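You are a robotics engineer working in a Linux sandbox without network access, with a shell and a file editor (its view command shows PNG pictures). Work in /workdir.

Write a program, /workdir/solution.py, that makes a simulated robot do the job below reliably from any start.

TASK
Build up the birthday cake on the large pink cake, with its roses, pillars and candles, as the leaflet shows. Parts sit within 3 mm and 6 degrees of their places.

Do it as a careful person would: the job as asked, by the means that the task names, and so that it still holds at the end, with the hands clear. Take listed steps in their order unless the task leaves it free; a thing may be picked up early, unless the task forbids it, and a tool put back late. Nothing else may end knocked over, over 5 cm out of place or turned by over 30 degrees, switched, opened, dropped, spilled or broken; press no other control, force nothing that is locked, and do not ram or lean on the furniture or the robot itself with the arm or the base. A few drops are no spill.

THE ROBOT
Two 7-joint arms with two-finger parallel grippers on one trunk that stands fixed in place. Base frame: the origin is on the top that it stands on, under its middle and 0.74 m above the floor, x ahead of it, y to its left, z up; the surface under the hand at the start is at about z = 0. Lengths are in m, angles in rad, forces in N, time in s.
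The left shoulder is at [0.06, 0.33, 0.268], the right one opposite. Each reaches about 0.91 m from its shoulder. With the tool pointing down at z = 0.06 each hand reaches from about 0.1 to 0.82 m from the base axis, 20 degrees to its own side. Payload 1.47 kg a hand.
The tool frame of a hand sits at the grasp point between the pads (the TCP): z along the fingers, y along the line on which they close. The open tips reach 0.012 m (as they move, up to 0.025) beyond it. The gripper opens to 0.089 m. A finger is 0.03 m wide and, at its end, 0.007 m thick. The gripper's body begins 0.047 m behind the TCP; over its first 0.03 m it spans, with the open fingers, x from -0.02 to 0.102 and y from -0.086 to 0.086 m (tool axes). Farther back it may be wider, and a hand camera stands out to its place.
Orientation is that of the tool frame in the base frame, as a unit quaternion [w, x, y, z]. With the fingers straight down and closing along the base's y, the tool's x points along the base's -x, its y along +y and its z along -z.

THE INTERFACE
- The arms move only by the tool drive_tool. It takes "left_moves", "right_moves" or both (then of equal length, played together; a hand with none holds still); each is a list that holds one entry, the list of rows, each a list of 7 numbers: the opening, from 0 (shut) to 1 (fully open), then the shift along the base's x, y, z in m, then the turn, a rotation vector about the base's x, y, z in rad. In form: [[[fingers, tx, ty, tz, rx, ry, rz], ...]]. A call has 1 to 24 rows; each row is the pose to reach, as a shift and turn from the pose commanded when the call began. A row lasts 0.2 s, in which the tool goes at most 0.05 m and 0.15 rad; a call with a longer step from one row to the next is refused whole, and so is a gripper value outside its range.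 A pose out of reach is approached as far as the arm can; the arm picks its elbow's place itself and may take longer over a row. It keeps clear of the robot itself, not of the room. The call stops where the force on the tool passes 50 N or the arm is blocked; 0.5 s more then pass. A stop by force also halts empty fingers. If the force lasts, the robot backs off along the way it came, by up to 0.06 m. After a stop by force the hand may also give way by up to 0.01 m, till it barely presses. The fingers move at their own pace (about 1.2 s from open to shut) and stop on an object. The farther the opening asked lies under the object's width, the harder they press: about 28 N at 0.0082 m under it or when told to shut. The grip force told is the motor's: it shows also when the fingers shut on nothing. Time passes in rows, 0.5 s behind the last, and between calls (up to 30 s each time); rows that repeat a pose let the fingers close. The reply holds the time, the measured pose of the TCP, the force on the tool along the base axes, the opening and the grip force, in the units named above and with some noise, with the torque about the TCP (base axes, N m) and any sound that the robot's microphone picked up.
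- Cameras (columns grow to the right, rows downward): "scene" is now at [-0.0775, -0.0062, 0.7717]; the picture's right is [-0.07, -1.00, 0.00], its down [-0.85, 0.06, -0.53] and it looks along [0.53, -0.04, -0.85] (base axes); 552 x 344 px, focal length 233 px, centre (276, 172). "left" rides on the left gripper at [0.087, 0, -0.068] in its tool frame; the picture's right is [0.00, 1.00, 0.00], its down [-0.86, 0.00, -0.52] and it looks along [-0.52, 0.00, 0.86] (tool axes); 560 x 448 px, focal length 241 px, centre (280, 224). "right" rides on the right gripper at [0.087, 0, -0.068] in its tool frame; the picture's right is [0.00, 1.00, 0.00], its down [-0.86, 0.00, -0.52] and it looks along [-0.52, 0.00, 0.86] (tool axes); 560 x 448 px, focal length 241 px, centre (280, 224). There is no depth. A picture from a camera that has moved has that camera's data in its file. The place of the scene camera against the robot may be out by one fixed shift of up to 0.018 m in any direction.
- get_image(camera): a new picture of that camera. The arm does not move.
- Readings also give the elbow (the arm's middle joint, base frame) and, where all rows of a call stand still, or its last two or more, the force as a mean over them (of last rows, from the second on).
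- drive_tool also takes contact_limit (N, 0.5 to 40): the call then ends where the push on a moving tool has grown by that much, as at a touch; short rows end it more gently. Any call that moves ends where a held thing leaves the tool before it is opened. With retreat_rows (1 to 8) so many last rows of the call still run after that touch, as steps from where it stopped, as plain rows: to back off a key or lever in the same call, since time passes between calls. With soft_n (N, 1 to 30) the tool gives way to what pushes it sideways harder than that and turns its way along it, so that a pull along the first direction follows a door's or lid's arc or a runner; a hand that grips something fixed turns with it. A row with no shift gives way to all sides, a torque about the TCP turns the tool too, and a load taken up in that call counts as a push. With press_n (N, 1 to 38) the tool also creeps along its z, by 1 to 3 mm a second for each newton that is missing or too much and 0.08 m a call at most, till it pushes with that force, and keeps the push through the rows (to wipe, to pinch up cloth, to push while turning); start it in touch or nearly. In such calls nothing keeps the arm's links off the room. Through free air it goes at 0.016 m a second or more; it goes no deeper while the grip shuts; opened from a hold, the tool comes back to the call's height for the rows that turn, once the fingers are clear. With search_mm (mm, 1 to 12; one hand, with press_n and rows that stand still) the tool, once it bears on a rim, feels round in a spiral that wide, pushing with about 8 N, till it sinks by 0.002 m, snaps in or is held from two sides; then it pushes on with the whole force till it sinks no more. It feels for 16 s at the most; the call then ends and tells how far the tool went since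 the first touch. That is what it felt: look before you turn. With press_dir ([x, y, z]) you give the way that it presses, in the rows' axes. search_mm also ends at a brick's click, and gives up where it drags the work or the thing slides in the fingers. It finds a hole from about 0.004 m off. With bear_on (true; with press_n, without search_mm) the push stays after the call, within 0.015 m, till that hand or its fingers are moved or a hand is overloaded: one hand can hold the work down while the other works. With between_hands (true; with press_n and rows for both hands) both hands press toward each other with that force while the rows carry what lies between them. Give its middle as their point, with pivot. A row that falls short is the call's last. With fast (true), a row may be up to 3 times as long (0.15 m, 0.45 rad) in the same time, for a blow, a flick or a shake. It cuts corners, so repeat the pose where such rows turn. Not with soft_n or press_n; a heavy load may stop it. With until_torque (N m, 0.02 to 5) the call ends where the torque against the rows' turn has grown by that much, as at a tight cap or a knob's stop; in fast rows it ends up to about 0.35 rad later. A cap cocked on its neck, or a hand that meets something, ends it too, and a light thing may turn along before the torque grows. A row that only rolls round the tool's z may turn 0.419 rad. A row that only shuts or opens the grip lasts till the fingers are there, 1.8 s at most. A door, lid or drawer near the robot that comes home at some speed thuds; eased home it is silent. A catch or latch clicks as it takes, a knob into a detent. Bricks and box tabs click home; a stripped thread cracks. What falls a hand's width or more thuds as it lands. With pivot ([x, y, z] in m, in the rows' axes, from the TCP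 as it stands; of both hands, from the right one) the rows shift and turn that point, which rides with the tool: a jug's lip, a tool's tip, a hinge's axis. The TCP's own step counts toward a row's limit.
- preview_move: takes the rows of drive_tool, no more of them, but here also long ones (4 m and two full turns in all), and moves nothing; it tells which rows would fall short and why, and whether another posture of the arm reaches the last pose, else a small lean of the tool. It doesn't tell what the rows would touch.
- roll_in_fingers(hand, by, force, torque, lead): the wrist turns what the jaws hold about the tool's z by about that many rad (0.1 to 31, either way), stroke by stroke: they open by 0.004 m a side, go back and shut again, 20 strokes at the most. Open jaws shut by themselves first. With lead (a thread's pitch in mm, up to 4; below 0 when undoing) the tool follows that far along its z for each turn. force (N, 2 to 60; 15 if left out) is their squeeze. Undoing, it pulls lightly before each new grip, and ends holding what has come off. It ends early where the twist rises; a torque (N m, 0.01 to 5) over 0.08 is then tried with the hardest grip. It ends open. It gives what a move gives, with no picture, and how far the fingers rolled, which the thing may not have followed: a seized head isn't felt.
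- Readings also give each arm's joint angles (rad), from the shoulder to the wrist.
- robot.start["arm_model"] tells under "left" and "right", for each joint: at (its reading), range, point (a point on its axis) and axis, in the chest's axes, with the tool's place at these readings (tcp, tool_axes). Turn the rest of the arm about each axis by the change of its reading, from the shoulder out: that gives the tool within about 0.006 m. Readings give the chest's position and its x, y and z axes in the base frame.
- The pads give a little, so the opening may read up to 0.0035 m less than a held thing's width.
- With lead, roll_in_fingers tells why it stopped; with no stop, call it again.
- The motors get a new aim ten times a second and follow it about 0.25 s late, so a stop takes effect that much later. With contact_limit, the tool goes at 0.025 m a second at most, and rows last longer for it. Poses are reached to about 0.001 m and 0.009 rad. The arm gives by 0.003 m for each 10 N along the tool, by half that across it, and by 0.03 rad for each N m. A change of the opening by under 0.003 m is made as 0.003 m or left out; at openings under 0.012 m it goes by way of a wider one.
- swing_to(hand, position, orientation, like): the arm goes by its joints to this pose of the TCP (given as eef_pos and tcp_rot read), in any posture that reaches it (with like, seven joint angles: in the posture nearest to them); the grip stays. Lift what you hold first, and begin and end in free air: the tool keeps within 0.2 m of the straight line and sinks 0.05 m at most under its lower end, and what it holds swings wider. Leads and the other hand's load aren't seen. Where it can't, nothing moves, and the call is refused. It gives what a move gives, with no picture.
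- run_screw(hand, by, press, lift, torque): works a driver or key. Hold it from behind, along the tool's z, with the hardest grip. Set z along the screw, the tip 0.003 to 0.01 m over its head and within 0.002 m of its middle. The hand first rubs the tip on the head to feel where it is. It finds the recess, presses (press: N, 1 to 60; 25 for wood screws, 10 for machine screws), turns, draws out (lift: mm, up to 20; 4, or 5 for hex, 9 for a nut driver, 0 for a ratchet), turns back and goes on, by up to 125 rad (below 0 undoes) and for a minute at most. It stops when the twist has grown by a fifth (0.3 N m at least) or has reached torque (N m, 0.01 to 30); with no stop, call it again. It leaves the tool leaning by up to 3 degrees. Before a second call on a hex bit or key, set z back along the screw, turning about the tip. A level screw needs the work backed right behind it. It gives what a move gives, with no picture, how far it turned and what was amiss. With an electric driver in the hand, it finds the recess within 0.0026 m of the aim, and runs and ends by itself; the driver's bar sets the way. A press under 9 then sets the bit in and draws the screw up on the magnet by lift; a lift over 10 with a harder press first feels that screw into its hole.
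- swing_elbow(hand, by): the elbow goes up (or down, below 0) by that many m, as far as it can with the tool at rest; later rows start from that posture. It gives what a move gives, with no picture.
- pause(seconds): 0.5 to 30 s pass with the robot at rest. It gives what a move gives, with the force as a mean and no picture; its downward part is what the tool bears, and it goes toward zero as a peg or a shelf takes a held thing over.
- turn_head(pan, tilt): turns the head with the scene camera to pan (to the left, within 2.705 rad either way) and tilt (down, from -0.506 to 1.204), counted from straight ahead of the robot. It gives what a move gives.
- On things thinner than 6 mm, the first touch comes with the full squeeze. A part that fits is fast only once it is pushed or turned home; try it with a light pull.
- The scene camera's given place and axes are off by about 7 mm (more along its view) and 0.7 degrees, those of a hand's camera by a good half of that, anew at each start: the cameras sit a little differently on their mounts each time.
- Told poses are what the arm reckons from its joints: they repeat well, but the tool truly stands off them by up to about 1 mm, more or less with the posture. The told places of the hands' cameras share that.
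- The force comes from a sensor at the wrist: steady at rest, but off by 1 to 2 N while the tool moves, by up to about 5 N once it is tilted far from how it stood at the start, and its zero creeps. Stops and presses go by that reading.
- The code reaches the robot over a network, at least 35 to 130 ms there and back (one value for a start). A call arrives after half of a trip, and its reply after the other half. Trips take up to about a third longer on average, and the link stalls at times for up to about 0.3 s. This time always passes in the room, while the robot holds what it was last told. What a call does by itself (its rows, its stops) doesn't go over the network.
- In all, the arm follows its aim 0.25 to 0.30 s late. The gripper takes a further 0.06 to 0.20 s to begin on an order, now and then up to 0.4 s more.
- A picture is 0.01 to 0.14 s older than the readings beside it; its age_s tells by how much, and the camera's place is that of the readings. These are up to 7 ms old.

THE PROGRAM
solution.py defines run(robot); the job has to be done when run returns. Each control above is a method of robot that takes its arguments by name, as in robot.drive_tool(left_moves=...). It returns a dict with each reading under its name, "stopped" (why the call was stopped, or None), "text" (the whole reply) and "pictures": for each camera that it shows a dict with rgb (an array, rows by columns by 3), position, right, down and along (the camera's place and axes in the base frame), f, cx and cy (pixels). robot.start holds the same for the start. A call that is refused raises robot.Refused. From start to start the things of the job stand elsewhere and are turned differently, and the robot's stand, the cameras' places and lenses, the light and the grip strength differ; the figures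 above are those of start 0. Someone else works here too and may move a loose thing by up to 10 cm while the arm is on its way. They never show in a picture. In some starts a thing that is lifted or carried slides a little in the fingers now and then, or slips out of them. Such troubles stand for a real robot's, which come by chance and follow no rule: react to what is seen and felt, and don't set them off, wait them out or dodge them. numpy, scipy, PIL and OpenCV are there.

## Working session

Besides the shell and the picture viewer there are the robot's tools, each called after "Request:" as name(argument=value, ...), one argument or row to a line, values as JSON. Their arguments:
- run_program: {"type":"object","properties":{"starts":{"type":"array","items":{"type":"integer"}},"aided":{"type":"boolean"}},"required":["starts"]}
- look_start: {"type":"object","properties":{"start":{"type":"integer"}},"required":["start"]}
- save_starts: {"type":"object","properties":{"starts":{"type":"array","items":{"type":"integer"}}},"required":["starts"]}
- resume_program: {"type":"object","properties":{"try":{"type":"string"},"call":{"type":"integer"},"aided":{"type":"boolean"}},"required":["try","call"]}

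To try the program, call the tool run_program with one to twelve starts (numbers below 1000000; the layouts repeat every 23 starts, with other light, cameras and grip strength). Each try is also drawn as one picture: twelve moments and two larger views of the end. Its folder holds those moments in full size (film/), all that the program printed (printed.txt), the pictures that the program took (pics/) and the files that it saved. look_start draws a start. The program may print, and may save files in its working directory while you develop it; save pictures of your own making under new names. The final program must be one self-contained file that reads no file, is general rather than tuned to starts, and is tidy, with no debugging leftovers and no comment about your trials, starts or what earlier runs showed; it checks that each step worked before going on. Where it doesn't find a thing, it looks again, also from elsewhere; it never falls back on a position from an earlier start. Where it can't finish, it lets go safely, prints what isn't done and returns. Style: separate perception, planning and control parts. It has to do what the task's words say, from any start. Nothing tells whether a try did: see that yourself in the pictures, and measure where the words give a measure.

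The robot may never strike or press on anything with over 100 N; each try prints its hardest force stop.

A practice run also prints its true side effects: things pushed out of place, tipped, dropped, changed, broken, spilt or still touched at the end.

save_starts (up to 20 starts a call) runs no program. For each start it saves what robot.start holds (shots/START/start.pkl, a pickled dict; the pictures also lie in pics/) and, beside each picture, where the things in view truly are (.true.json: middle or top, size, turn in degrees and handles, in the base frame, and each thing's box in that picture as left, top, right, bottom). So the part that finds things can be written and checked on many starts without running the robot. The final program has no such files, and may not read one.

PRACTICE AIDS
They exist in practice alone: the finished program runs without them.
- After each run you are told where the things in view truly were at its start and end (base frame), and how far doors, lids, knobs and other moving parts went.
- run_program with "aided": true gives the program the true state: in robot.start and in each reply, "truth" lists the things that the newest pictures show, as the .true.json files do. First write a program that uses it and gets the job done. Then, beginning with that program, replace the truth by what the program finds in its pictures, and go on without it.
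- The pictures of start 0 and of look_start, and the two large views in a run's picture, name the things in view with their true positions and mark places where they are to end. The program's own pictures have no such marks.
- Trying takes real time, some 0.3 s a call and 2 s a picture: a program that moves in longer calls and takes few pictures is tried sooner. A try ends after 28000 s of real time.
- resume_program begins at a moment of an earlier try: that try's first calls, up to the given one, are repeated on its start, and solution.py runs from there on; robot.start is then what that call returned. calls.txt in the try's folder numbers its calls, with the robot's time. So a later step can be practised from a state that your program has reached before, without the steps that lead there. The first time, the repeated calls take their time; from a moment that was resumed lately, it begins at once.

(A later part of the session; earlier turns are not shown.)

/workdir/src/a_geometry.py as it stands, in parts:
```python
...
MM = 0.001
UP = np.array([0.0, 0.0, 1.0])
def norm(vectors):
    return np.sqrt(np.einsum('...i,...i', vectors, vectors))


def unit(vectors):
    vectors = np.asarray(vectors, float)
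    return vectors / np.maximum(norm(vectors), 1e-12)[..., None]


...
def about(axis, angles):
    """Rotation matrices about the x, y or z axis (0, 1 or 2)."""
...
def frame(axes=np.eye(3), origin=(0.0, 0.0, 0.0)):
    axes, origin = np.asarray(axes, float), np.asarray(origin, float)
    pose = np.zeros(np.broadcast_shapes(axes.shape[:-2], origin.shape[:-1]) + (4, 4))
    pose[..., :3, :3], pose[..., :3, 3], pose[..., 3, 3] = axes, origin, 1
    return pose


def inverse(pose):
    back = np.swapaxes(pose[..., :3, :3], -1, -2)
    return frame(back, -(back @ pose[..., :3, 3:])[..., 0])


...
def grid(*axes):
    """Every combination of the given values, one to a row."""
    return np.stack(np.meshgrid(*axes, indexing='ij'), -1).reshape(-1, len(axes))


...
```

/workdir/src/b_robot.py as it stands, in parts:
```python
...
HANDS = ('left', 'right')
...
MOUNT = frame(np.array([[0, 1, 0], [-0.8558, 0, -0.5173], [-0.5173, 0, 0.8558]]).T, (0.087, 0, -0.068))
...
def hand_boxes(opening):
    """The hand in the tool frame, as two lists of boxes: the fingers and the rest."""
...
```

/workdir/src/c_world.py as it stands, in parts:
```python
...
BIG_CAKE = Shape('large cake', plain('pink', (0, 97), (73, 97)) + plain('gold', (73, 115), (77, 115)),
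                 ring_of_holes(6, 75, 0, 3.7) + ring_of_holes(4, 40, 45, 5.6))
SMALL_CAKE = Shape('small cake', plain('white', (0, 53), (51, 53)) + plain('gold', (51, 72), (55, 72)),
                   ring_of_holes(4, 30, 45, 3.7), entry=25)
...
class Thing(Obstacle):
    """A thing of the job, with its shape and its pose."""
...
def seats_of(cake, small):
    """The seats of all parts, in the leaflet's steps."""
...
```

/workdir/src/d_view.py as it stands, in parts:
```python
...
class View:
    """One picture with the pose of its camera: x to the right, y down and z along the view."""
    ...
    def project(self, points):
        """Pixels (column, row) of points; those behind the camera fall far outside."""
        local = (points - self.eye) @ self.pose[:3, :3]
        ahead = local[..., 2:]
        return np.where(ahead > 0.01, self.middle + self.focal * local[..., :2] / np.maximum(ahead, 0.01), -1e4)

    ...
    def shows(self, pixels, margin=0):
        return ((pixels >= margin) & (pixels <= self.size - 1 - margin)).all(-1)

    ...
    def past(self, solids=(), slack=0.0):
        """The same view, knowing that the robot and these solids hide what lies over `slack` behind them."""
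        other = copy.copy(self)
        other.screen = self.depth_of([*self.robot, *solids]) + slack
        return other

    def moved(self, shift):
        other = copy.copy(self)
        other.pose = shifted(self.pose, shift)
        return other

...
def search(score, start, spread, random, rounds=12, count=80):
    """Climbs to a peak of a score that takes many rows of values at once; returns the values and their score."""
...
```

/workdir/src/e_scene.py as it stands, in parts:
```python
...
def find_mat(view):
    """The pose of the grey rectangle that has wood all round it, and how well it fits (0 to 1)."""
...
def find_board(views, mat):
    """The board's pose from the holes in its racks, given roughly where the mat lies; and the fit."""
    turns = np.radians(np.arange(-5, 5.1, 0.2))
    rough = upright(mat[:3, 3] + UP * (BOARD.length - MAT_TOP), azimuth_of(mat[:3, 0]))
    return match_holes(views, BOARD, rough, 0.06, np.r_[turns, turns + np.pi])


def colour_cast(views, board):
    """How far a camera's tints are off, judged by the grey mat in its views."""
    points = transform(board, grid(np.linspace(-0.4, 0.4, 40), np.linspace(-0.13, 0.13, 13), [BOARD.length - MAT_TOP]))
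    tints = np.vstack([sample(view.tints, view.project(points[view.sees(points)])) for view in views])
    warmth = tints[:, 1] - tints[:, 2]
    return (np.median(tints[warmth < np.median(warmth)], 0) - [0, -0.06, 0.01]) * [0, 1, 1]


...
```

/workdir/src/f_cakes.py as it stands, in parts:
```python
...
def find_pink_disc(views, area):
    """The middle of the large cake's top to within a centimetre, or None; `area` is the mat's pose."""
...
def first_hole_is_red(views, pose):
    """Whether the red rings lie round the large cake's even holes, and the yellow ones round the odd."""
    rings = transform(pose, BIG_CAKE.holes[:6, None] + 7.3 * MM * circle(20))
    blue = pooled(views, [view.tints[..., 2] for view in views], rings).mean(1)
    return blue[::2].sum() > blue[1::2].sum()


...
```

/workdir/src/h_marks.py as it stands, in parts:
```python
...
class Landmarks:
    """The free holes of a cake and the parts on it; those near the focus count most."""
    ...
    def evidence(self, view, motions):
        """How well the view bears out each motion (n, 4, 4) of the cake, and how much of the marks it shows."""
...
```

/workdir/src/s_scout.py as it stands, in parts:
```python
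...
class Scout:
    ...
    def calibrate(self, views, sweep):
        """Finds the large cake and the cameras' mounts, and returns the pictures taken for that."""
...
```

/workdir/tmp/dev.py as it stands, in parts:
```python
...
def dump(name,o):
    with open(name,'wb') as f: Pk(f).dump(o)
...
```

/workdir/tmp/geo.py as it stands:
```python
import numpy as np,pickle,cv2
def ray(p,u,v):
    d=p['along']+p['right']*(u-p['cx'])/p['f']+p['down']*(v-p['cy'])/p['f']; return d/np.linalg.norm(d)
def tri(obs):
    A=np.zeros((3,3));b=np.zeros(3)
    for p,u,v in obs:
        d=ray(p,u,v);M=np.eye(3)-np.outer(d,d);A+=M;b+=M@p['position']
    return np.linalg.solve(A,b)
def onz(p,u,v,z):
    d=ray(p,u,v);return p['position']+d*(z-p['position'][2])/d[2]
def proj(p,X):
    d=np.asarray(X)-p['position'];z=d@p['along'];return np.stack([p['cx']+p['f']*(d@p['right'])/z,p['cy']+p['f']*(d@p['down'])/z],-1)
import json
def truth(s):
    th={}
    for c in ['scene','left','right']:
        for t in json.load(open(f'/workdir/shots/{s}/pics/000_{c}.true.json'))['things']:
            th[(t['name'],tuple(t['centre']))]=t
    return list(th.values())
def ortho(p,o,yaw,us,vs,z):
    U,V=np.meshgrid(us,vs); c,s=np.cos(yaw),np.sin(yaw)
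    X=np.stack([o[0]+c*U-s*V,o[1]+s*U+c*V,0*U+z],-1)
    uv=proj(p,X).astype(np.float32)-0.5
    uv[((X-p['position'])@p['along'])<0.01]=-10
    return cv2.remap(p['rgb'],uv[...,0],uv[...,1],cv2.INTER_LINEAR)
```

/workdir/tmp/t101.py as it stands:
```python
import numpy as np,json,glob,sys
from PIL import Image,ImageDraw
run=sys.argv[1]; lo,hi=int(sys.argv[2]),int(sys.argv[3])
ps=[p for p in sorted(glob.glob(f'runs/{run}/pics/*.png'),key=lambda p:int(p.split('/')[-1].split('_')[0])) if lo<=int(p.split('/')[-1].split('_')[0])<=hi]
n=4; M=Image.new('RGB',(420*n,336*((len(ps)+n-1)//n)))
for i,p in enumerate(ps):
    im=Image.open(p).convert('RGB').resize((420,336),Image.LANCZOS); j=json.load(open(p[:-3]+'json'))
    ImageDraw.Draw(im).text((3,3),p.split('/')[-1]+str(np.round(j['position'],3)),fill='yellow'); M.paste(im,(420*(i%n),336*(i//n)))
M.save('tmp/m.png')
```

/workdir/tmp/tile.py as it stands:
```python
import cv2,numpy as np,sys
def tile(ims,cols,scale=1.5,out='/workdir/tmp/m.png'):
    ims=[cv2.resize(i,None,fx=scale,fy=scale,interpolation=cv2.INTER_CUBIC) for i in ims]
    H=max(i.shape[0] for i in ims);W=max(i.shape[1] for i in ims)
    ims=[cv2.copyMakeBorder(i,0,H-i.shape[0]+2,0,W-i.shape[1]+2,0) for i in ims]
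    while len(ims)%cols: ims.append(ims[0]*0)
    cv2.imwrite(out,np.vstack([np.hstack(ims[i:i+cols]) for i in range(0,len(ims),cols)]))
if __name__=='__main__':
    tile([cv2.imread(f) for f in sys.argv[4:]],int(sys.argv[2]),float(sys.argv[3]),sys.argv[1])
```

View /workdir/tmp/m.png

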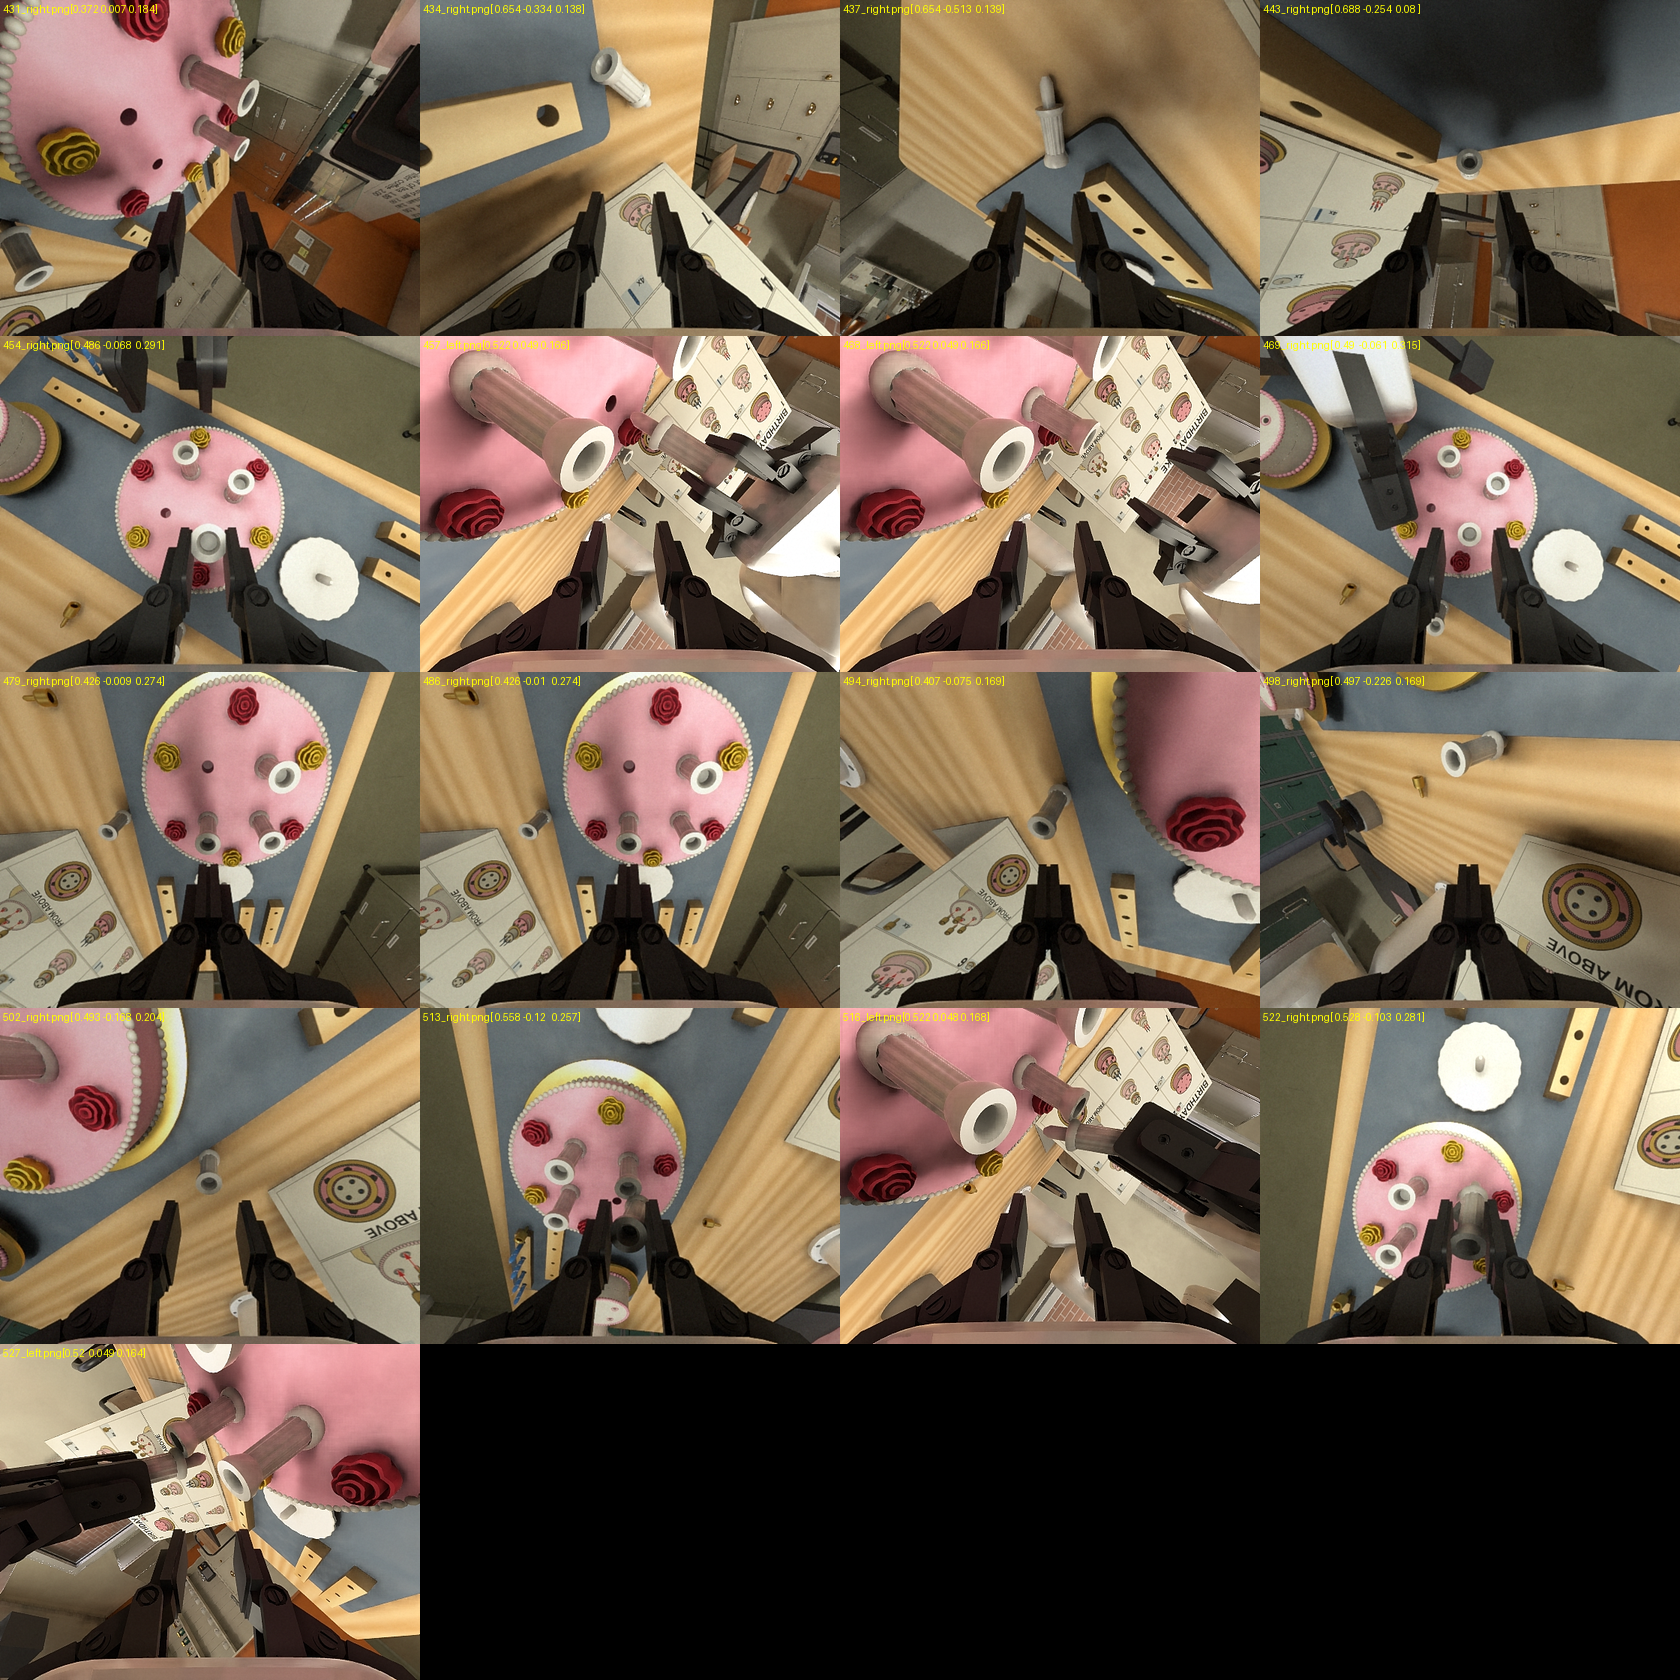

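```bash
cd /workdir; cat tmp/t108.py; cat src/h_marks.py; grep -n "def height_over_seat" -A32 src/*.py; cat src/f_cakes.py | sed -n 1,60p
```

```text
exec(open('/workdir/tmp/load.py').read())
from PIL import Image
V=[]
for p in sorted(glob.glob('runs/036_start152/pics/0[0-6]*.json'))[3:]+['runs/036_start152/pics/070_right.json']:
    j=json.load(open(p)); j['rgb']=np.array(Image.open(p[:-4]+'png').convert('RGB')); h=p.split('_')[-1][:-5]; v=View(j,h)
    v.tool=v.pose@inverse(MOUNT); v.robot=[b.moved(v.tool) for b in sum(hand_boxes(.0888),[])]; V.append(v)
d,w,P,H=state('019_start14',551); sc=d['scout']
pose,m,ok=calibrate([v.past() for v in V],sc['cake'].top); print(pose,sc['cake'].pose,ok,m,d['arms']['mounts'])
for v in V: v.pose=v.tool@m[v.hand]
casts={h:colour_cast([v.past(sc['cake'].solids) for v in V if v.hand==h],sc['board']).astype(np.float32) for h in HANDS}; print(casts)
pickle.dump((m,casts),open('tmp/m152.pkl','wb'))
# ======================================================================================
# Perception: a part over its seat
# ======================================================================================

class Landmarks:
    """The free holes of a cake and the parts on it; those near the focus count most."""

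    def __init__(self, cake, holes, parts, focus):
        self.centres, self.bores = cake.holes()[holes], cake.shape.bores[holes]
        self.top, self.parts, self.focus = cake.top, parts, focus

    def weight(self, point):
        return 1 / (1 + (norm(point - self.focus) / 0.045) ** 2)

    def evidence(self, view, motions):
        """How well the view bears out each motion (n, 4, 4) of the cake, and how much of the marks it shows."""
        total, shown = np.zeros(len(motions)), 0.0
        width = max(0.6 * MM, 0.9 * norm(view.eye - self.focus) / view.focal)
        for centre, bore in zip(self.centres, self.bores):
            rings = centre + np.array([bore - width, bore + width])[:, None, None] * circle(24)
            seen = view.sees(transform(motions, rings[1])) * self.weight(centre) / 24
            inner, outer = (sample(view.tints, view.project(transform(motions, ring)))[..., 0] for ring in rings)
            total += (np.sqrt(np.clip(1 - np.exp(inner - outer), 0, 0.6)) * seen).sum(1) - 0.15 * seen.sum(1)
            shown += seen.sum(1).mean()
        for part in self.parts:
            poses, weight = motions @ part.pose, 0.4 * self.weight(part.middle)
            support, seen = outline_of(part.shape).evidence(view, poses[:, :3, 3], poses[:, :3, 2], 1.0)
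            total, shown = total + weight * support, shown + weight * seen.mean()
        return total, shown

    def offset(self, view, span=5 * MM):
        """How far, across the line of sight, the marks show from where they should; the fit; and how much shows."""
        across, shift = axes_along(self.focus - view.eye)[:, :2], np.zeros(3)
        for half in (span, 1.2 * MM):
            shifts = shift + grid(*[np.linspace(-half, half, 13)] * 2) @ across.T
            total, shown = self.evidence(view, frame(origin=shifts))
            weights = np.maximum(total - total.max() + 0.08 * abs(total.max()), 0) + 1e-12
            shift = shifts[total.argmax()] if half == span else weights @ shifts / weights.sum()
        return shift, total.max() / (shown + 0.1), shown

    def motion(self, views, span, turn, rise, random):
        """The motion of the cake, by about that shift, turn and rise at most, that the views bear out best; and the fit."""
        def motions(values):
            return frame(about(2, values[..., 3]), self.top + values[..., :3]) @ frame(origin=-self.top)

        def score(values):
            return sum(self.evidence(view, motions(values))[0] for view in views)

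        steps = np.array([2.5 * MM, 2.5 * MM, 3 * MM, 3 * MM / norm(self.centres - self.top).max(initial=0.075)])
        counts = np.floor(np.array([span, span, rise, turn]) / steps)
        tries = grid(*(np.arange(-count, count + 1) for count in counts)) * steps
        best = tries[np.concatenate([score(some) for some in np.array_split(tries, 1 + len(tries) // 2000)]).argmax()]
        values, total = search(score, best, steps * [0.5, 0.5, 0.5 if rise else 1e-4, 0.5], random, 7, 60)
        return motions(values), total / (0.1 + sum(self.evidence(view, motions(values[None]))[1] for view in views))


def common_shift(views, offsets, focus):
    """The level shift of a cake that best explains the offsets seen in the views."""
    across = np.vstack([axes_along(focus - view.eye)[:, :2].T for view in views])
    seen = np.sum(across * np.repeat(offsets, 2, 0), 1)
    return np.r_[np.linalg.solve(across[:, :2].T @ across[:, :2] + 0.05 * np.eye(2), across[:, :2].T @ seen), 0]


def fit_held(shape, views, pose, tool, random, trust):
    """The pose of a part in a hand. It is taken to have slid only if that fits better by `trust`.

    A pillar, whose ends look much alike, is also tried the other way round.
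    """
    fitter, across = Fitter(shape, views, random), tool[:3, 1]
    pad = transform(tool, UP[None] * (finger_reach(0.02) - 8 * MM))[0]
    pad = pose[:3, 3] + pose[:3, 2] * np.clip((pad - pose[:3, 3]) @ pose[:3, 2], 0, shape.length)
    tight, loose = np.array([[0.8 * MM, 0.5 * MM, 0.8 * MM, 0.02, 0.012], [5.5 * MM, 0.7 * MM, 5.5 * MM, 0.27, 0.02]])

    def unpack(values):
        turns = rotation(values[:, 3:] @ [across, np.cross(across, pose[:3, 2])])
        return pad + turns @ (pose[:3, 3] - pad) + values[:, :3] @ tool[:3, :3].T, turns @ pose[:3, 2]

    def score(values, scale, spread=1.0):
        return fitter.support(*unpack(values), spread)[0] - 0.01 * norm(values / scale) ** 2

    shifts = np.arange(-5, 6) * 2 * MM
    slides = grid(shifts, [0], shifts, np.radians(np.arange(-40, 41, 4)), [0])
    kept = search(functools.partial(score, scale=tight), np.zeros(5), tight, random, 8)
    slid = search(functools.partial(score, scale=loose), slides[score(slides, loose, 1.6).argmax()], 1.4 * tight, random, 10)
    tops, axes = unpack((slid if slid[1] > kept[1] + trust else kept)[0][None])
    found = frame(axes_along(axes[0], pose[:3, 0]), tops[0])
    if shape is PILLAR:
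        other, support, _ = fitter.refine(shape.reversed(found), 1.5 * MM, 0.02, 0.02)
        if support > max(slid[1], kept[1]) + 0.1:
            return other
    return found


def height_over_seat(views, seat):
    """How far a part that stands in a seat is from home, and the fit."""
    heights = np.arange(-3 * MM, seat.shape.entry, 0.25 * MM)
    tops = seat.pose[:3, 3] + np.outer(heights, UP)
    total, seen = Fitter(seat.shape, views, None).support(tops, np.tile(-UP, (len(tops), 1)))
    fits = ndimage.gaussian_filter1d(total / (seen + 0.25), 1.5)
    return heights[fits.argmax()], fits.max()


def turn_to_feet(views, plate):
    """The pose of a held plate, turned about its axis so that its feet lie where they show from the side; and the fit."""
    turns, total, seen = np.radians(np.arange(-45, 45, 0.5)), 0, 0.5
    feet = transform(plate @ frame(about(2, turns)), FEET).reshape(-1, 3)
    for view in views:
        shifts = grid(np.arange(-6, 7) * 0.7 * MM, np.arange(-6, 7) * MM) @ axes_along(plate[:3, 3] - view.eye, plate[:3, 2])[:, [1, 0]].T
        body = outline_of(PLATE).evidence(view, plate[:3, 3] + shifts, np.tile(plate[:3, 2], (len(shifts), 1)), 1.0)[0]
        likely = np.argsort(-body)[:12]
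        found = np.array([outline_of(FOOT).evidence(view, feet + shift, np.tile(plate[:3, 2], (len(feet), 1)), 1.0, True)
                          for shift in shifts[likely]]).reshape(len(likely), 2, -1, 4).sum(3)
        total, seen = total + (found[:, 0] + body[likely, None] - body.max()).max(0), seen + found[:, 1].mean()
    fits = ndimage.gaussian_filter1d(total / seen, 1.5, mode='wrap')
    return plate @ frame(about(2, turns[fits.argmax()])), fits.max() - np.median(fits)


class Portrait:
    """How the small cake looks to the hands' cameras, so as to tell later how it lies in the fingers."""

    SPREAD = np.array([2 * MM, 2 * MM, 3 * MM, 0.1, 0.1, 0.02])

    def __init__(self, views, cake, random):
        self.marks, self.random = [], random
        for view in views:
            pixels = grid(*(np.arange(4.0, size - 4, 5) for size in view.size))
            rays = view.rays(pixels)
            depths = np.min([solid.hit(view.eye, rays) for solid in cake.solids], 0)
            points = view.eye + rays * np.minimum(depths, 1)[:, None]
            fine, coarse = (cv2.GaussianBlur(view.tints[..., 1:], (0, 0), blur) for blur in (2, 12))
            detail = sample(norm(fine - coarse), pixels) * ((depths < 1) & view.past().sees(points)) + 1e-9
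            chosen = random.choice(len(pixels), 300, p=detail / detail.sum())
            self.marks.append((transform(inverse(cake.pose), points[chosen]), sample(view.tints, pixels[chosen])))

    def find(self, views, pose):
        """The cake's pose, near the given one, in new views from the same cameras; and the fit."""
        def poses(values):
            return pose @ BASE @ nudge(values) @ inverse(BASE)

        def score(values):
            total = -5e-4 * norm(values / self.SPREAD) ** 2
            for view, (points, tints) in zip(views, self.marks):
                pixels = view.project(transform(poses(values), points))
                unlike = contrast((sample(view.tints, pixels) - tints) * [0.2, 1, 1], 0, 0.5)
                total += ((0.5 - unlike) * view.shows(pixels)).mean(1)
            return total

        slides = grid([0], [0], np.arange(-2, 3) * 4 * MM, *[np.radians(np.arange(-15, 16, 3))] * 2, [0])
        found = [search(score, start, self.SPREAD / 2, self.random, 14) for start in (np.zeros(6), slides[score(slides).argmax()])]
        values, fit = max(found, key=lambda entry: entry[1])
        return poses(values), fit


src/h_marks.py:94:def height_over_seat(views, seat):
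src/h_marks.py-95-    """How far a part that stands in a seat is from home, and the fit."""
src/h_marks.py-96-    heights = np.arange(-3 * MM, seat.shape.entry, 0.25 * MM)
src/h_marks.py-97-    tops = seat.pose[:3, 3] + np.outer(heights, UP)
src/h_marks.py-98-    total, seen = Fitter(seat.shape, views, None).support(tops, np.tile(-UP, (len(tops), 1)))
src/h_marks.py-99-    fits = ndimage.gaussian_filter1d(total / (seen + 0.25), 1.5)
src/h_marks.py-100-    return heights[fits.argmax()], fits.max()
src/h_marks.py-101-
src/h_marks.py-102-
src/h_marks.py-103-def turn_to_feet(views, plate):
src/h_marks.py-104-    """The pose of a held plate, turned about its axis so that its feet lie where they show from the side; and the fit."""
src/h_marks.py-105-    turns, total, seen = np.radians(np.arange(-45, 45, 0.5)), 0, 0.5
src/h_marks.py-106-    feet = transform(plate @ frame(about(2, turns)), FEET).reshape(-1, 3)
src/h_marks.py-107-    for view in views:
src/h_marks.py-108-        shifts = grid(np.arange(-6, 7) * 0.7 * MM, np.arange(-6, 7) * MM) @ axes_along(plate[:3, 3] - view.eye, plate[:3, 2])[:, [1, 0]].T
src/h_marks.py-109-        body = outline_of(PLATE).evidence(view, plate[:3, 3] + shifts, np.tile(plate[:3, 2], (len(shifts), 1)), 1.0)[0]
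src/h_marks.py-110-        likely = np.argsort(-body)[:12]
src/h_marks.py-111-        found = np.array([outline_of(FOOT).evidence(view, feet + shift, np.tile(plate[:3, 2], (len(feet), 1)), 1.0, True)
src/h_marks.py-112-                          for shift in shifts[likely]]).reshape(len(likely), 2, -1, 4).sum(3)
src/h_marks.py-113-        total, seen = total + (found[:, 0] + body[likely, None] - body.max()).max(0), seen + found[:, 1].mean()
src/h_marks.py-114-    fits = ndimage.gaussian_filter1d(total / seen, 1.5, mode='wrap')
src/h_marks.py-115-    return plate @ frame(about(2, turns[fits.argmax()])), fits.max() - np.median(fits)
src/h_marks.py-116-
src/h_marks.py-117-
src/h_marks.py-118-class Portrait:
src/h_marks.py-119-    """How the small cake looks to the hands' cameras, so as to tell later how it lies in the fingers."""
src/h_marks.py-120-
src/h_marks.py-121-    SPREAD = np.array([2 * MM, 2 * MM, 3 * MM, 0.1, 0.1, 0.02])
src/h_marks.py-122-
src/h_marks.py-123-    def __init__(self, views, cake, random):
src/h_marks.py-124-        self.marks, self.random = [], random
src/h_marks.py-125-        for view in views:
src/h_marks.py-126-            pixels = grid(*(np.arange(4.0, size - 4, 5) for size in view.size))
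# ======================================================================================
# Perception: the cakes, their holes, and where the cameras sit on the hands
# ======================================================================================

def circle(count):
    return direction(np.linspace(0, 2 * np.pi, count, endpoint=False))


def find_pink_disc(views, area):
    """The middle of the large cake's top to within a centimetre, or None; `area` is the mat's pose."""
    step = 5 * MM
    along, across = np.arange(-0.55, 0.55, step), np.arange(-0.3, 0.3, step)
    cells = transform(area, grid(along, across, [BIG_CAKE.length])).reshape(len(along), -1, 3)
    pink = pooled(views, [likeness('pink', view.tints) for view in views], cells)
    disc = cv2.getStructuringElement(cv2.MORPH_ELLIPSE, (int(2 * BIG_CAKE.radii[0] / step),) * 2)
    score = cv2.filter2D(pink, -1, disc / disc.sum(), borderType=cv2.BORDER_CONSTANT)
    return cells.reshape(-1, 3)[score.argmax()] if score.max() > 0.3 else None


def dark_spots(view, pose, half):
    """A map, a millimetre to the cell, of small dark spots in the plane of a cake's top."""
    across = np.arange(-half, half + 1) * MM
    cells = transform(pose, grid(across, across, [0])).reshape(len(across), -1, 3)
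    green = sample(view.rgb[..., 1].astype(np.float32), view.project(cells))
    spot = cv2.GaussianBlur(green, (0, 0), 1.8)
    around = cv2.morphologyEx(spot, cv2.MORPH_CLOSE, cv2.getStructuringElement(cv2.MORPH_ELLIPSE, (17, 17)))
    seen = cv2.erode(view.sees(cells).astype(np.uint8), np.ones((7, 7)))
    return cv2.GaussianBlur(np.minimum(1 - spot / (around + 1), 0.5) * seen, (0, 0), 1.2)


def match_holes(views, shape, pose, span, turns):
    """The pose within `span` and the turns at which the shape's holes best lie on dark spots, and the fit."""
    reach, radius = int(span / MM), int(norm(shape.holes).max() / MM) + 3
    half, size = reach + radius, 2 * reach + 1
    spots = np.mean([dark_spots(view, pose, half) for view in views], 0)
    best = (-1.0, pose)
    for turn in turns:
        corners = np.round(shape.holes[:, :2] @ about(2, turn)[:2, :2].T / MM).astype(int) + radius
        score = np.mean([spots[i:i + size, j:j + size] for i, j in corners], 0)
        if score.max() > best[0]:
            shift = (np.array(np.unravel_index(score.argmax(), score.shape)) - reach) * MM
            best = (score.max(), pose @ frame(about(2, turn), (*shift, 0)))
    return best[1], best[0]


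def spot_holes(view, shape, pose, span=2.5 * MM):
    """Where each hole's rim truly shows near its expected place (n, 3), and whether it shows clearly."""
    shifts = grid(*[np.linspace(-span, span, 21)] * 2, [0])
    rim = circle(24)
    green = view.rgb[..., 1].astype(np.float32)
    places, clear = [], []
    for hole, bore in zip(shape.holes, shape.bores):
        width = max(0.6 * MM, 0.7 * norm(view.eye - pose[:3, 3]) / view.focal)
        rings = transform(pose, hole + shifts[:, None] + np.array([bore - width, bore + width])[:, None, None, None] * rim)
        inner, outer = sample(green, view.project(rings))
        score = np.sqrt(np.clip(1 - inner / (outer + 1), 0, 0.6)).mean(1)
        weight = np.maximum(score - 0.85 * score.max(), 0) + 1e-9
        shift = weight @ shifts / weight.sum()
        places.append(transform(pose, (hole + shift)[None])[0])
        seen = view.sees(rings[1, score.argmax()]).mean()
```

```bash
cd /workdir; cat src/c_world.py | sed -n 1,262p
```

```text
# ======================================================================================
# Models: the things of the job
# ======================================================================================

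class Shape:
    """A body of revolution. Its frame lies in the middle of its top, with z down its axis.

    The profile lists (depth, radius, colour of the surface that follows), and the holes in
    its top are (x, y, radius), all in millimetres. A part is pinched at one of the depths in
    `grips`, and its lowest end goes into its seat by the length `entry`; `feet` may stand out below the body.
    """

    def __init__(self, name, profile, holes=(), grips=(), entry=0, feet=0):
        self.name, self.grips, self.entry, self.feet = name, np.array(grips) * MM, entry * MM, feet * MM
        self.depths, self.radii = np.array([row[:2] for row in profile], float).T * MM
        self.colours = [row[2] for row in profile]
        self.length, self.radius = self.depths[-1], self.radii.max()
        levels = np.linspace(0, self.length, 100)
        self.middle = np.average(levels, weights=self.radius_at(levels) ** 2)
        holes = np.array(holes, float).reshape(-1, 3) * MM
        self.holes, self.bores = holes * [1, 1, 0], holes[:, 2]

    def radius_at(self, depths):
        return np.interp(depths, self.depths, self.radii, 0, 0)

    def reversed(self, pose):
        """The pose turned end for end."""
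        return pose @ frame(about(0, np.pi), UP * 2 * self.middle)

    def balls(self, pose):
        """Balls (x, y, z, radius) that roughly fill the body at a pose."""
        found = []
        for start, end, radius, _ in self.sections():
            size = min(radius, 9 * MM)
            across = np.linspace(size - radius, radius - size, int(np.ceil(radius / size * 1.5 - 0.5)))
            centres = grid(across, across, np.linspace(start, end, 2 + int((end - start) / size)))
            centres = centres[norm(centres[:, :2]) < radius - size / 2]
            found.append(np.c_[transform(pose, centres), np.full(len(centres), size)])
        return np.vstack(found)

    def sections(self):
        """Cylinders (from, to, radius, colour) that cover the body."""
        found = []
        for i in np.flatnonzero(np.diff(self.depths) > 0):
            start, end, radius = self.depths[i], self.depths[i + 1], self.radii[i:i + 2].max()
            if found and abs(found[-1][2] - radius) < 1.3 * MM:
                start, radius = found[-1][0], max(radius, found.pop()[2])
            found.append((start, end, radius, self.colours[i]))
        return found


def rose(colour):
    head = [(0, 2.5), (1, 5), (3.2, 7.7), (6.6, 11), (14, 11), (17, 8.2)]
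    stem = [(17, 2.9), (34, 2.9), (37, 1.7)]
    return Shape(colour + ' rose', [(*row, colour) for row in head] + [(*row, 'white') for row in stem],
                 grips=[10, 29], entry=20)


def plain(colour, *profile):
    return [(*row, colour) for row in profile]


def ring_of_holes(count, radius, first, bore):
    return [(*(radius * direction(np.radians(first + 360 * i / count)))[:2], bore) for i in range(count)]


ROSES = {colour: rose(colour) for colour in ('red', 'yellow')}
PILLAR = Shape('pillar', plain('white', (0, 11.3), (5, 11.3), (12, 8.6), (45, 8.6), (46, 11.3), (50, 11.3),
                               (50, 4.8), (66, 4.8), (72, 1.8)), grips=[3, 22, 33, 48, 61], entry=22)
HOLDER = Shape('holder', plain('gold', (0, 8.3), (14.5, 7.7), (15, 3), (31, 3), (33, 2)), grips=[7, 26], entry=18)
CANDLE = Shape('candle', plain('blue', (0, 2.5), (4, 4.5), (55, 4.5), (57, 3.5)), grips=[14, 24], entry=12)
PLATE = Shape('plate', plain('white', (0, 3), (3, 6), (25, 6), (25, 55.5), (30, 55.5)), grips=[9, 14], entry=9, feet=9)
FOOT = Shape('foot', plain('white', (0, 5), (5, 4.6), (9, 2.5)))
BIG_CAKE = Shape('large cake', plain('pink', (0, 97), (73, 97)) + plain('gold', (73, 115), (77, 115)),
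                 ring_of_holes(6, 75, 0, 3.7) + ring_of_holes(4, 40, 45, 5.6))
SMALL_CAKE = Shape('small cake', plain('white', (0, 53), (51, 53)) + plain('gold', (51, 72), (55, 72)),
                   ring_of_holes(4, 30, 45, 3.7), entry=25)

# The grey board, seen from below. Its racks are (x of each hole, y, height above the table, bore).
MAT_HALF = np.array([0.42, 0.15, 0.005])
MAT_TOP = 2 * MAT_HALF[2]
RACKS = [(range(-375, -264, 55), 110, 32, 3.7), (range(-375, -264, 55), 50, 32, 3.7),
         (range(-365, -199, 55), -110, 34, 5.6), (range(170, 306, 45), 55, 30, 3.7),
         (range(215, 366, 50), 115, 26, 5.0)]
BOARD = Shape('board', plain('grey', (0, 1), (32, 1)), [(x, y, bore) for xs, y, _, bore in RACKS[:4] for x in xs])
STAND_PLACE, STAND_RADIUS, STAND_TOP = np.array([0.29, -0.06, 0]), 36 * MM, 38 * MM

# The leaflet: a sheet on a stand. It leans back by the first angle, or by the second if it lies on its back.
SHEET_HALF = np.array([0, 0.21, 0.1485])
SHEET_LEANS = np.radians([26.8, 50.7])

FEET = BIG_CAKE.holes[6:] + UP * PLATE.length
BASE = frame(origin=UP * SMALL_CAKE.length)
PLATFORMS = ('board', BIG_CAKE.name, PLATE.name, SMALL_CAKE.name)


def upright(origin, yaw=0.0):
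    """The pose of a shape that stands with its top at the origin."""
    return frame(about(2, yaw) @ about(0, np.pi), origin)


class Obstacle:
    """Anything that the arms keep clear of."""

    def __init__(self, name, solids, colour=None):
        self.name, self.colour = name, colour
        self.fill(solids)

    def solids_of(self, *colours):
        return self.solids if self.colour in colours else []

    def fill(self, solids):
        self.solids = solids
        self.centre = np.mean([solid.centre for solid in solids], 0)
        self.reach = max(norm(solid.centre - self.centre) + solid.reach for solid in solids)
        self.summit = max(99 - solid.distance(solid.centre * [1, 1, 0] + 99 * UP) for solid in solids)

    def distance(self, points):
        return np.min([solid.distance(points) for solid in self.solids], 0)


class Thing(Obstacle):
    """A thing of the job, with its shape and its pose."""

    def __init__(self, shape, pose):
        self.name, self.shape = shape.name, shape
        self.place(pose)

    def place(self, pose):
        self.pose, self.top, self.axis = pose, pose[:3, 3], pose[:3, 2]
        self.middle = self.point(self.shape.middle)
        self.fill([Cylinder(self.point(a), self.axis, b - a, r) for a, b, r, _ in self.shape.sections()])

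    def point(self, depth):
        return self.top + self.axis * depth

    def solids_of(self, *colours):
        return [solid for solid, section in zip(self.solids, self.shape.sections()) if section[3] in colours]

    def holes(self):
        return transform(self.pose, self.shape.holes)


class Seat:
    """The place of a part: its top lies `height` above the top of the host, over one of its holes or its middle."""

    def __init__(self, shape, host, hole, height):
        self.shape, self.host, self.hole, self.part = shape, host, hole, None
        self.place = frame(origin=(0 if hole is None else host.shape.holes[hole]) - UP * height * MM)

    @property
    def pose(self):
        return self.host.pose @ self.place

    @property
    def mouth(self):
        """Where the part's lowest end goes in."""
        return self.pose[:3, 3] - UP * (self.shape.length + self.shape.feet - self.shape.entry)


def seats_of(cake, small):
    """The seats of all parts, in the leaflet's steps."""
    return [[Seat(ROSES[('red', 'yellow')[hole % 2]], cake, hole, 17) for hole in range(6)],
            [Seat(PILLAR, cake, hole, 50) for hole in range(6, 10)],
            [Seat(PLATE, cake, None, 80)],
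            [Seat(SMALL_CAKE, cake, None, 110)],
            [Seat(HOLDER, small, hole, 15) for hole in range(4)],
            [Seat(CANDLE, small, hole, 60) for hole in range(4)]]


def board_at(pose):
    """The board with its racks and the small cake's stand."""
    table = BOARD.length
    blocks = [((0, 0, table - MAT_HALF[2]), MAT_HALF)]
    for xs, y, height, _ in RACKS:
        blocks.append((np.array([np.mean(xs), y, table / MM - height / 2]) * MM,
                       np.array([np.ptp(xs) / 2 + 18, 14.5, height / 2]) * MM))
    foot = transform(pose, STAND_PLACE[None])[0] * [1, 1, 0]
    solids = [Box(pose @ frame(origin=centre), half) for centre, half in blocks]
    return Obstacle('board', solids + [Cylinder(foot, UP, STAND_TOP, STAND_RADIUS)])


def leaflet_at(sheet):
    """The leaflet with the stand behind it; the sheet's pose lies in its middle, with x the way it faces."""
    ridge = transform(sheet, SHEET_HALF[None] * [0, 0, 1])[0]
    back = -unit(sheet[:3, 0] * [1, 1, 0])
    heel = ridge * [1, 1, 0] + back * 0.06
    rear = frame(axes_along(ridge - heel, back), (ridge + heel) / 2)
    return Obstacle('leaflet', [Box(sheet @ frame(origin=(-3 * MM, 0, 0)), SHEET_HALF + 4 * MM),
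                                Box(rear @ frame(origin=(-0.03, 0, -0.02)), (0.03, 0.17, ridge[2] / 2 - 0.02)),
                                Box(frame(axes_along(UP, back), heel - back * 0.09), (0.095, 0.21, 6 * MM))], 'white')


def level_under(points, platforms):
    """The height of the highest platform over or under each point; the table is at 0."""
    level = np.zeros(points.shape[:-1])
    for solid in platforms:
        within = solid.distance(points * [1, 1, 0] + solid.centre * UP) < 0
        level = np.maximum(level, within * (solid.centre[2] + np.ravel(solid.half)[-1]))
    return level


# Where the leaflet may stand, till it has been found: out on the table, or in front of the robot.
UNSEEN = [Obstacle('far', [Box(frame(origin=(0.73, 0, 0)), (0.5, 1.2, 0.27))]),
          Obstacle('near', [Box(frame(origin=(0.25, -0.04, 0)), (0.12, 0.21, 0.27))])]


class World:
    """What is known to stand on the table."""

    ROOM = 30 * MM

    def __init__(self):
        self.items = []
        self.reset()

    def reset(self):
        self.items[:] = [Obstacle('head post', HEAD_POST), *UNSEEN]

    def add(self, item):
        self.items.append(item)
        return item

    def without(self, item):
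        other = copy.copy(self)
        other.items = [kept for kept in self.items if kept is not item]
        return other

    def things(self):
        return [item for item in self.items if isinstance(item, Thing)]

    def solids(self, ignore=()):
        return [solid for item in self.items if item not in ignore for solid in item.solids]

    def platforms(self, spot, radius):
        """The level-topped solids near a spot on which a part could rest; the mat comes first."""
        large = [solid for item in self.items if item.name in PLATFORMS for solid in item.solids]
        return large[:1] + [solid for solid in large[1:] if solid.distance(spot) < radius]

    def mat(self):
        return next(item for item in self.items if item.name == 'board').solids[0]

    def room(self, points, ignore):
        """How far each point is from all that stands on the table or the mat."""
        mat = self.mat()
        return np.min([solid.distance(points) for solid in self.solids(ignore) if solid is not mat], 0)

    def clearance(self, centres, radii, ignore=()):
        """The least gap, up to ROOM, between each set of balls (n, m, 3) and the world."""
        points, radii = centres.reshape(-1, 3), np.broadcast_to(radii, centres.shape[:2]).ravel()
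        gaps = np.minimum(points[:, 2] - np.minimum(radii, 0.06), self.ROOM)
        bottoms = points[:, 2] - radii - self.ROOM
        for item in self.items:
            if item in ignore:
                continue
            low = np.flatnonzero(bottoms < item.summit)
            near = low[norm(points[low] - item.centre) < item.reach + self.ROOM + radii[low]]
            if len(near):
                gaps[near] = np.minimum(gaps[near], item.distance(points[near]) - radii[near])
        return gaps.reshape(centres.shape[:2]).min(1)
```

```bash
cd /workdir; cat > tmp/off.py <<'E'
exec(open('/workdir/tmp/load.py').read())
from PIL import Image
import os
def pics(run):
    out={}
    for p in glob.glob(f'/workdir/runs/{run}/pics/*.json'):
        n,h=p.split('/')[-1][:-5].split('_'); out[(int(n),h)]=p
    return dict(sorted(out.items()))
def loadv(p,m=None,casts=None):
    j=json.load(open(p)); j['rgb']=np.array(Image.open(p[:-4]+'png').convert('RGB')); h=p.split('_')[-1][:-5]
    if h=='scene': return View(j)
    v=View(j,h); v.tool=v.pose@inverse(MOUNT); v.robot=[b.moved(v.tool) for b in sum(hand_boxes(.0888),[])]
    if m: v.pose=v.tool@m[h]
    if casts: v.tints=v.tints-casts[h]
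    return v
def offline(run):
    f=f'/workdir/tmp/off_{run}.pkl'
    if not os.path.exists(f):
        P=pics(run); mat,fit=find_mat(loadv(P[(0,'scene')]))
        V=[loadv(p) for (n,h),p in P.items() if n>0 and h!='scene'][:16]
        top=find_pink_disc([v.past() for v in V],mat)
        pose,m,ok=calibrate([v.past() for v in V],top)
        for v in V: v.pose=v.tool@m[v.hand]
        if not first_hole_is_red([v.past() for v in V],pose): pose=pose@frame(about(2,np.pi))
        cake=Thing(BIG_CAKE,pose); seen=[v.past(cake.solids) for v in V]
        board,_=find_board(seen,mat)
        casts={h:colour_cast([v for v in seen if v.hand==h],board).astype(np.float32) for h in HANDS}
        print(run,'mat',fit,'cal',ok)
        pickle.dump((pose,m,casts,board),open(f,'wb'))
    return pickle.load(open(f,'rb'))
E
cat > tmp/t111.py <<'E'
exec(open('/workdir/tmp/off.py').read())
run=sys.argv[1]; pose,m,casts,board=offline(run); cake=Thing(BIG_CAKE,pose); print(pose[:3,3])
small=Thing(SMALL_CAKE,frame()); seats=seats_of(cake,small)
parts=[Thing(s.shape,s.pose) for s in seats[0]]
lo,hi=int(sys.argv[2]),int(sys.argv[3])
for (n,h),p in pics(run).items():
    if not lo<=n<=hi or h=='scene': continue
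    v=loadv(p,m,casts)
    if norm(v.eye-cake.top)>0.3 or not v.shows(v.project(cake.top),-100): continue
    dz=np.arange(-22,4,0.25)*MM; mk=Landmarks(cake,list(range(10)),parts,cake.top)
    tot,sh=mk.evidence(v.past(),frame(origin=np.outer(dz,UP)))
    print(n,h,f'dz {dz[tot.argmax()]/MM:.2f} fit {tot.max()/(sh+.1):.2f} shown {sh:.1f} elev {unit(v.eye-cake.top)[2]:.2f}')
E
python3 tmp/t111.py 041_start171 100 610
```

```text
041_start171 mat 0.4726664709666419 cal 1.0
[ 0.4868 -0.0334  0.0871]
127 right dz 0.25 fit 0.32 shown 3.6 elev 0.78
132 left dz -1.00 fit 0.14 shown 4.4 elev 0.54
142 left dz -0.75 fit 0.15 shown 4.4 elev 0.54
143 right dz 0.25 fit 0.20 shown 2.9 elev 0.83
167 right dz -0.50 fit 0.47 shown 3.5 elev 0.99
172 left dz 1.25 fit 0.31 shown 4.5 elev 0.41
182 left dz 1.25 fit 0.31 shown 4.5 elev 0.41
183 right dz -1.75 fit 0.47 shown 3.7 elev 0.99
194 right dz -0.75 fit 0.20 shown 4.4 elev 0.25
212 right dz -1.00 fit 0.47 shown 4.0 elev 0.90
216 left dz 1.00 fit 0.32 shown 4.5 elev 0.44
226 left dz 1.00 fit 0.30 shown 4.5 elev 0.44
227 right dz -1.00 fit 0.44 shown 4.1 elev 0.93
251 right dz -0.75 fit 0.25 shown 4.1 elev 0.63
256 left dz 0.25 fit 0.28 shown 4.2 elev 0.37
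265 left dz 0.25 fit 0.29 shown 4.2 elev 0.37
266 right dz -1.00 fit 0.39 shown 4.4 elev 0.71
288 right dz -0.75 fit 0.28 shown 3.6 elev 0.75
291 left dz 0.00 fit 0.40 shown 3.1 elev 0.68
300 left dz 0.00 fit 0.38 shown 3.1 elev 0.68
301 right dz -1.75 fit 0.29 shown 3.7 elev 0.80
312 right dz -0.50 fit 0.22 shown 3.3 elev 0.26
318 right dz -1.00 fit 0.24 shown 1.6 elev 0.33
323 left dz -0.75 fit 0.12 shown 1.3 elev 0.39
335 left dz 3.75 fit -0.13 shown 4.0 elev -0.06
338 right dz -0.75 fit 0.35 shown 1.3 elev 0.92
347 left dz 0.50 fit 0.18 shown 3.6 elev 0.15
348 right dz -0.50 fit 0.30 shown 1.3 elev 0.92
352 right dz -1.25 fit 0.36 shown 4.0 elev 0.72
355 left dz -0.50 fit 0.30 shown 4.5 elev 0.62
379 right dz 0.25 fit 0.28 shown 2.9 elev 0.94
382 left dz -0.75 fit 0.18 shown 4.5 elev 0.57
392 left dz -1.00 fit 0.17 shown 4.5 elev 0.57
393 right dz -4.75 fit 0.11 shown 3.1 elev 0.96
397 left dz -2.75 fit 0.13 shown 2.2 elev 0.22
418 left dz 0.25 fit 0.04 shown 2.4 elev 0.11
422 right dz -0.50 fit 0.29 shown 4.3 elev 0.63
431 right dz -0.50 fit 0.20 shown 4.3 elev 0.63
454 right dz -1.50 fit 0.19 shown 4.4 elev 0.99
457 left dz 0.25 fit 0.08 shown 2.8 elev 0.67
468 left dz -2.75 fit 0.04 shown 2.8 elev 0.67
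469 right dz 0.75 fit 0.19 shown 4.4 elev 0.99
479 right dz -2.25 fit 0.20 shown 4.4 elev 0.95
486 right dz -2.25 fit 0.20 shown 4.4 elev 0.94
502 right dz -0.25 fit 0.09 shown 1.6 elev 0.65
513 right dz -6.50 fit 0.15 shown 4.4 elev 0.83
516 left dz -5.00 fit 0.04 shown 2.8 elev 0.68
522 right dz -4.00 fit 0.08 shown 4.0 elev 0.92
527 left dz -2.75 fit 0.07 shown 2.2 elev 0.67
561 right dz -2.50 fit 0.06 shown 4.5 elev 0.25
564 left dz -12.50 fit -0.01 shown 2.8 elev 0.67
579 right dz -21.00 fit 0.09 shown 4.5 elev 0.18
582 left dz -22.00 fit -0.02 shown 3.1 elev 0.76
587 left dz -19.00 fit 0.07 shown 4.5 elev 0.57
591 left dz -9.25 fit 0.05 shown 4.4 elev 0.99
604 right dz -19.50 fit 0.08 shown 4.5 elev 0.77
607 left dz -21.25 fit 0.13 shown 4.4 elev 0.73
```

```bash
cd /workdir; cat > tmp/t112.py <<'E'
exec(open('/workdir/tmp/off.py').read())
run=sys.argv[1]; pose,m,casts,board=offline(run); cake=Thing(BIG_CAKE,pose); print(pose[:3,3])
small=Thing(SMALL_CAKE,frame()); seats=seats_of(cake,small)
P={n:p for (n,h),p in pics(run).items()}; R=np.random.default_rng(0)
for grp in eval(sys.argv[2]):
    V=[loadv(P[n],m,casts).past() for n in grp]
    parts=[Thing(s.shape,s.pose) for s in seats[0]]
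    mk=Landmarks(cake,list(range(6,10)),parts,cake.top); mk.weight=lambda p:1.0
    def mo(v): return frame(about(2,v[...,3]),cake.top+v[...,:3])@frame(origin=-cake.top)
    def sc(v): return sum(mk.evidence(x,mo(v))[0] for x in V)
    T=grid(np.arange(-6,7,3)*MM,np.arange(-6,7,3)*MM,np.arange(-21,4,3)*MM,np.radians([-6,-3,0,3,6]))
    v,t=search(sc,T[sc(T).argmax()],[1.5*MM,1.5*MM,1.5*MM,.02],R,10,60)
    print(grp,(v[:3]/MM).round(1),np.degrees(v[3]).round(1),round(t/sum(mk.evidence(x,mo(v[None]))[1] for x in V),2))
E
python3 tmp/t112.py 041_start171 "[(352,355),(379,382),(392,393),(393,397),(422,431),(454,457),(468,469),(479,),(486,),(513,516),(522,527),(561,564),(579,582,587),(604,607)]"; python3 tmp/t101.py 041_start171 350 431;  awk '$1>320 && $1<=371' runs/041_start171/calls.txt | awk '{printf "%s %s %s | ", $1,$2,$4} END{print ""}'
```

```text
[ 0.4868 -0.0334  0.0871]
(352, 355) [ 0.2 -0.9 -0.6] -0.1 0.53
(379, 382) [ 0.5 -0.8 -0.6] 0.1 0.41
(392, 393) [ 0.5 -1.  -0.7] -0.4 0.29
(393, 397) [ 0.1 -0.2 -2.5] -0.6 0.16
(422, 431) [ 0.3 -0.4 -0.8] 0.0 0.36
(454, 457) [ 0.9 -0.1  0.2] 0.5 0.26
(468, 469) [-0.  -0.5 -0.3] 0.3 0.23
(479,) [-0.3  0.7 -0.5] 0.2 0.38
(486,) [-0.1  0.8 -0.7] 0.3 0.37
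(513, 516) [-0.4 -0.1 -6.1] 0.7 0.19
(522, 527) [-0.5 -1.  -4.8] 0.4 0.1
(561, 564) [ 2.  -4.5 -2.2] -1.2 0.07
(579, 582, 587) [  0.7   3.6 -20.4] -1.8 0.14
(604, 607) [ -0.5   4.8 -19.2] -0.3 0.21
321 528.8 swing_to | 322 529.9 pause | 323 530.0 get_image | 324 536.6 drive_tool | 325 538.9 swing_to | 326 540.8 swing_to | 327 541.9 pause | 328 542.0 get_image | 329 543.5 drive_tool | 330 545.7 drive_tool | 331 547.1 drive_tool | 332 548.4 drive_tool | 333 549.6 drive_tool | 334 550.7 pause | 335 553.2 swing_to | 336 555.6 swing_to | 337 557.1 drive_tool | 338 558.2 pause | 339 558.2 get_image | 340 560.8 swing_to | 341 561.9 pause | 342 562.0 get_image | 343 564.1 drive_tool | 344 565.5 drive_tool | 345 569.4 drive_tool | 346 571.0 drive_tool | 347 572.2 drive_tool | 348 573.6 drive_tool | 349 574.8 drive_tool | 350 575.9 pause | 351 576.0 get_image | 352 576.1 get_image | 353 577.8 swing_to | 354 578.9 swing_to | 355 580.0 pause | 356 580.1 get_image | 357 582.9 swing_to | 358 584.0 pause | 359 584.1 get_image | 360 586.6 drive_tool | 361 588.4 swing_to | 362 589.5 pause | 363 589.6 get_image | 364 591.0 drive_tool | 365 593.3 drive_tool | 366 594.7 drive_tool | 367 595.9 drive_tool | 368 596.9 drive_tool | 369 598.0 pause | 370 600.3 swing_to | 371 602.2 swing_to | 
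```

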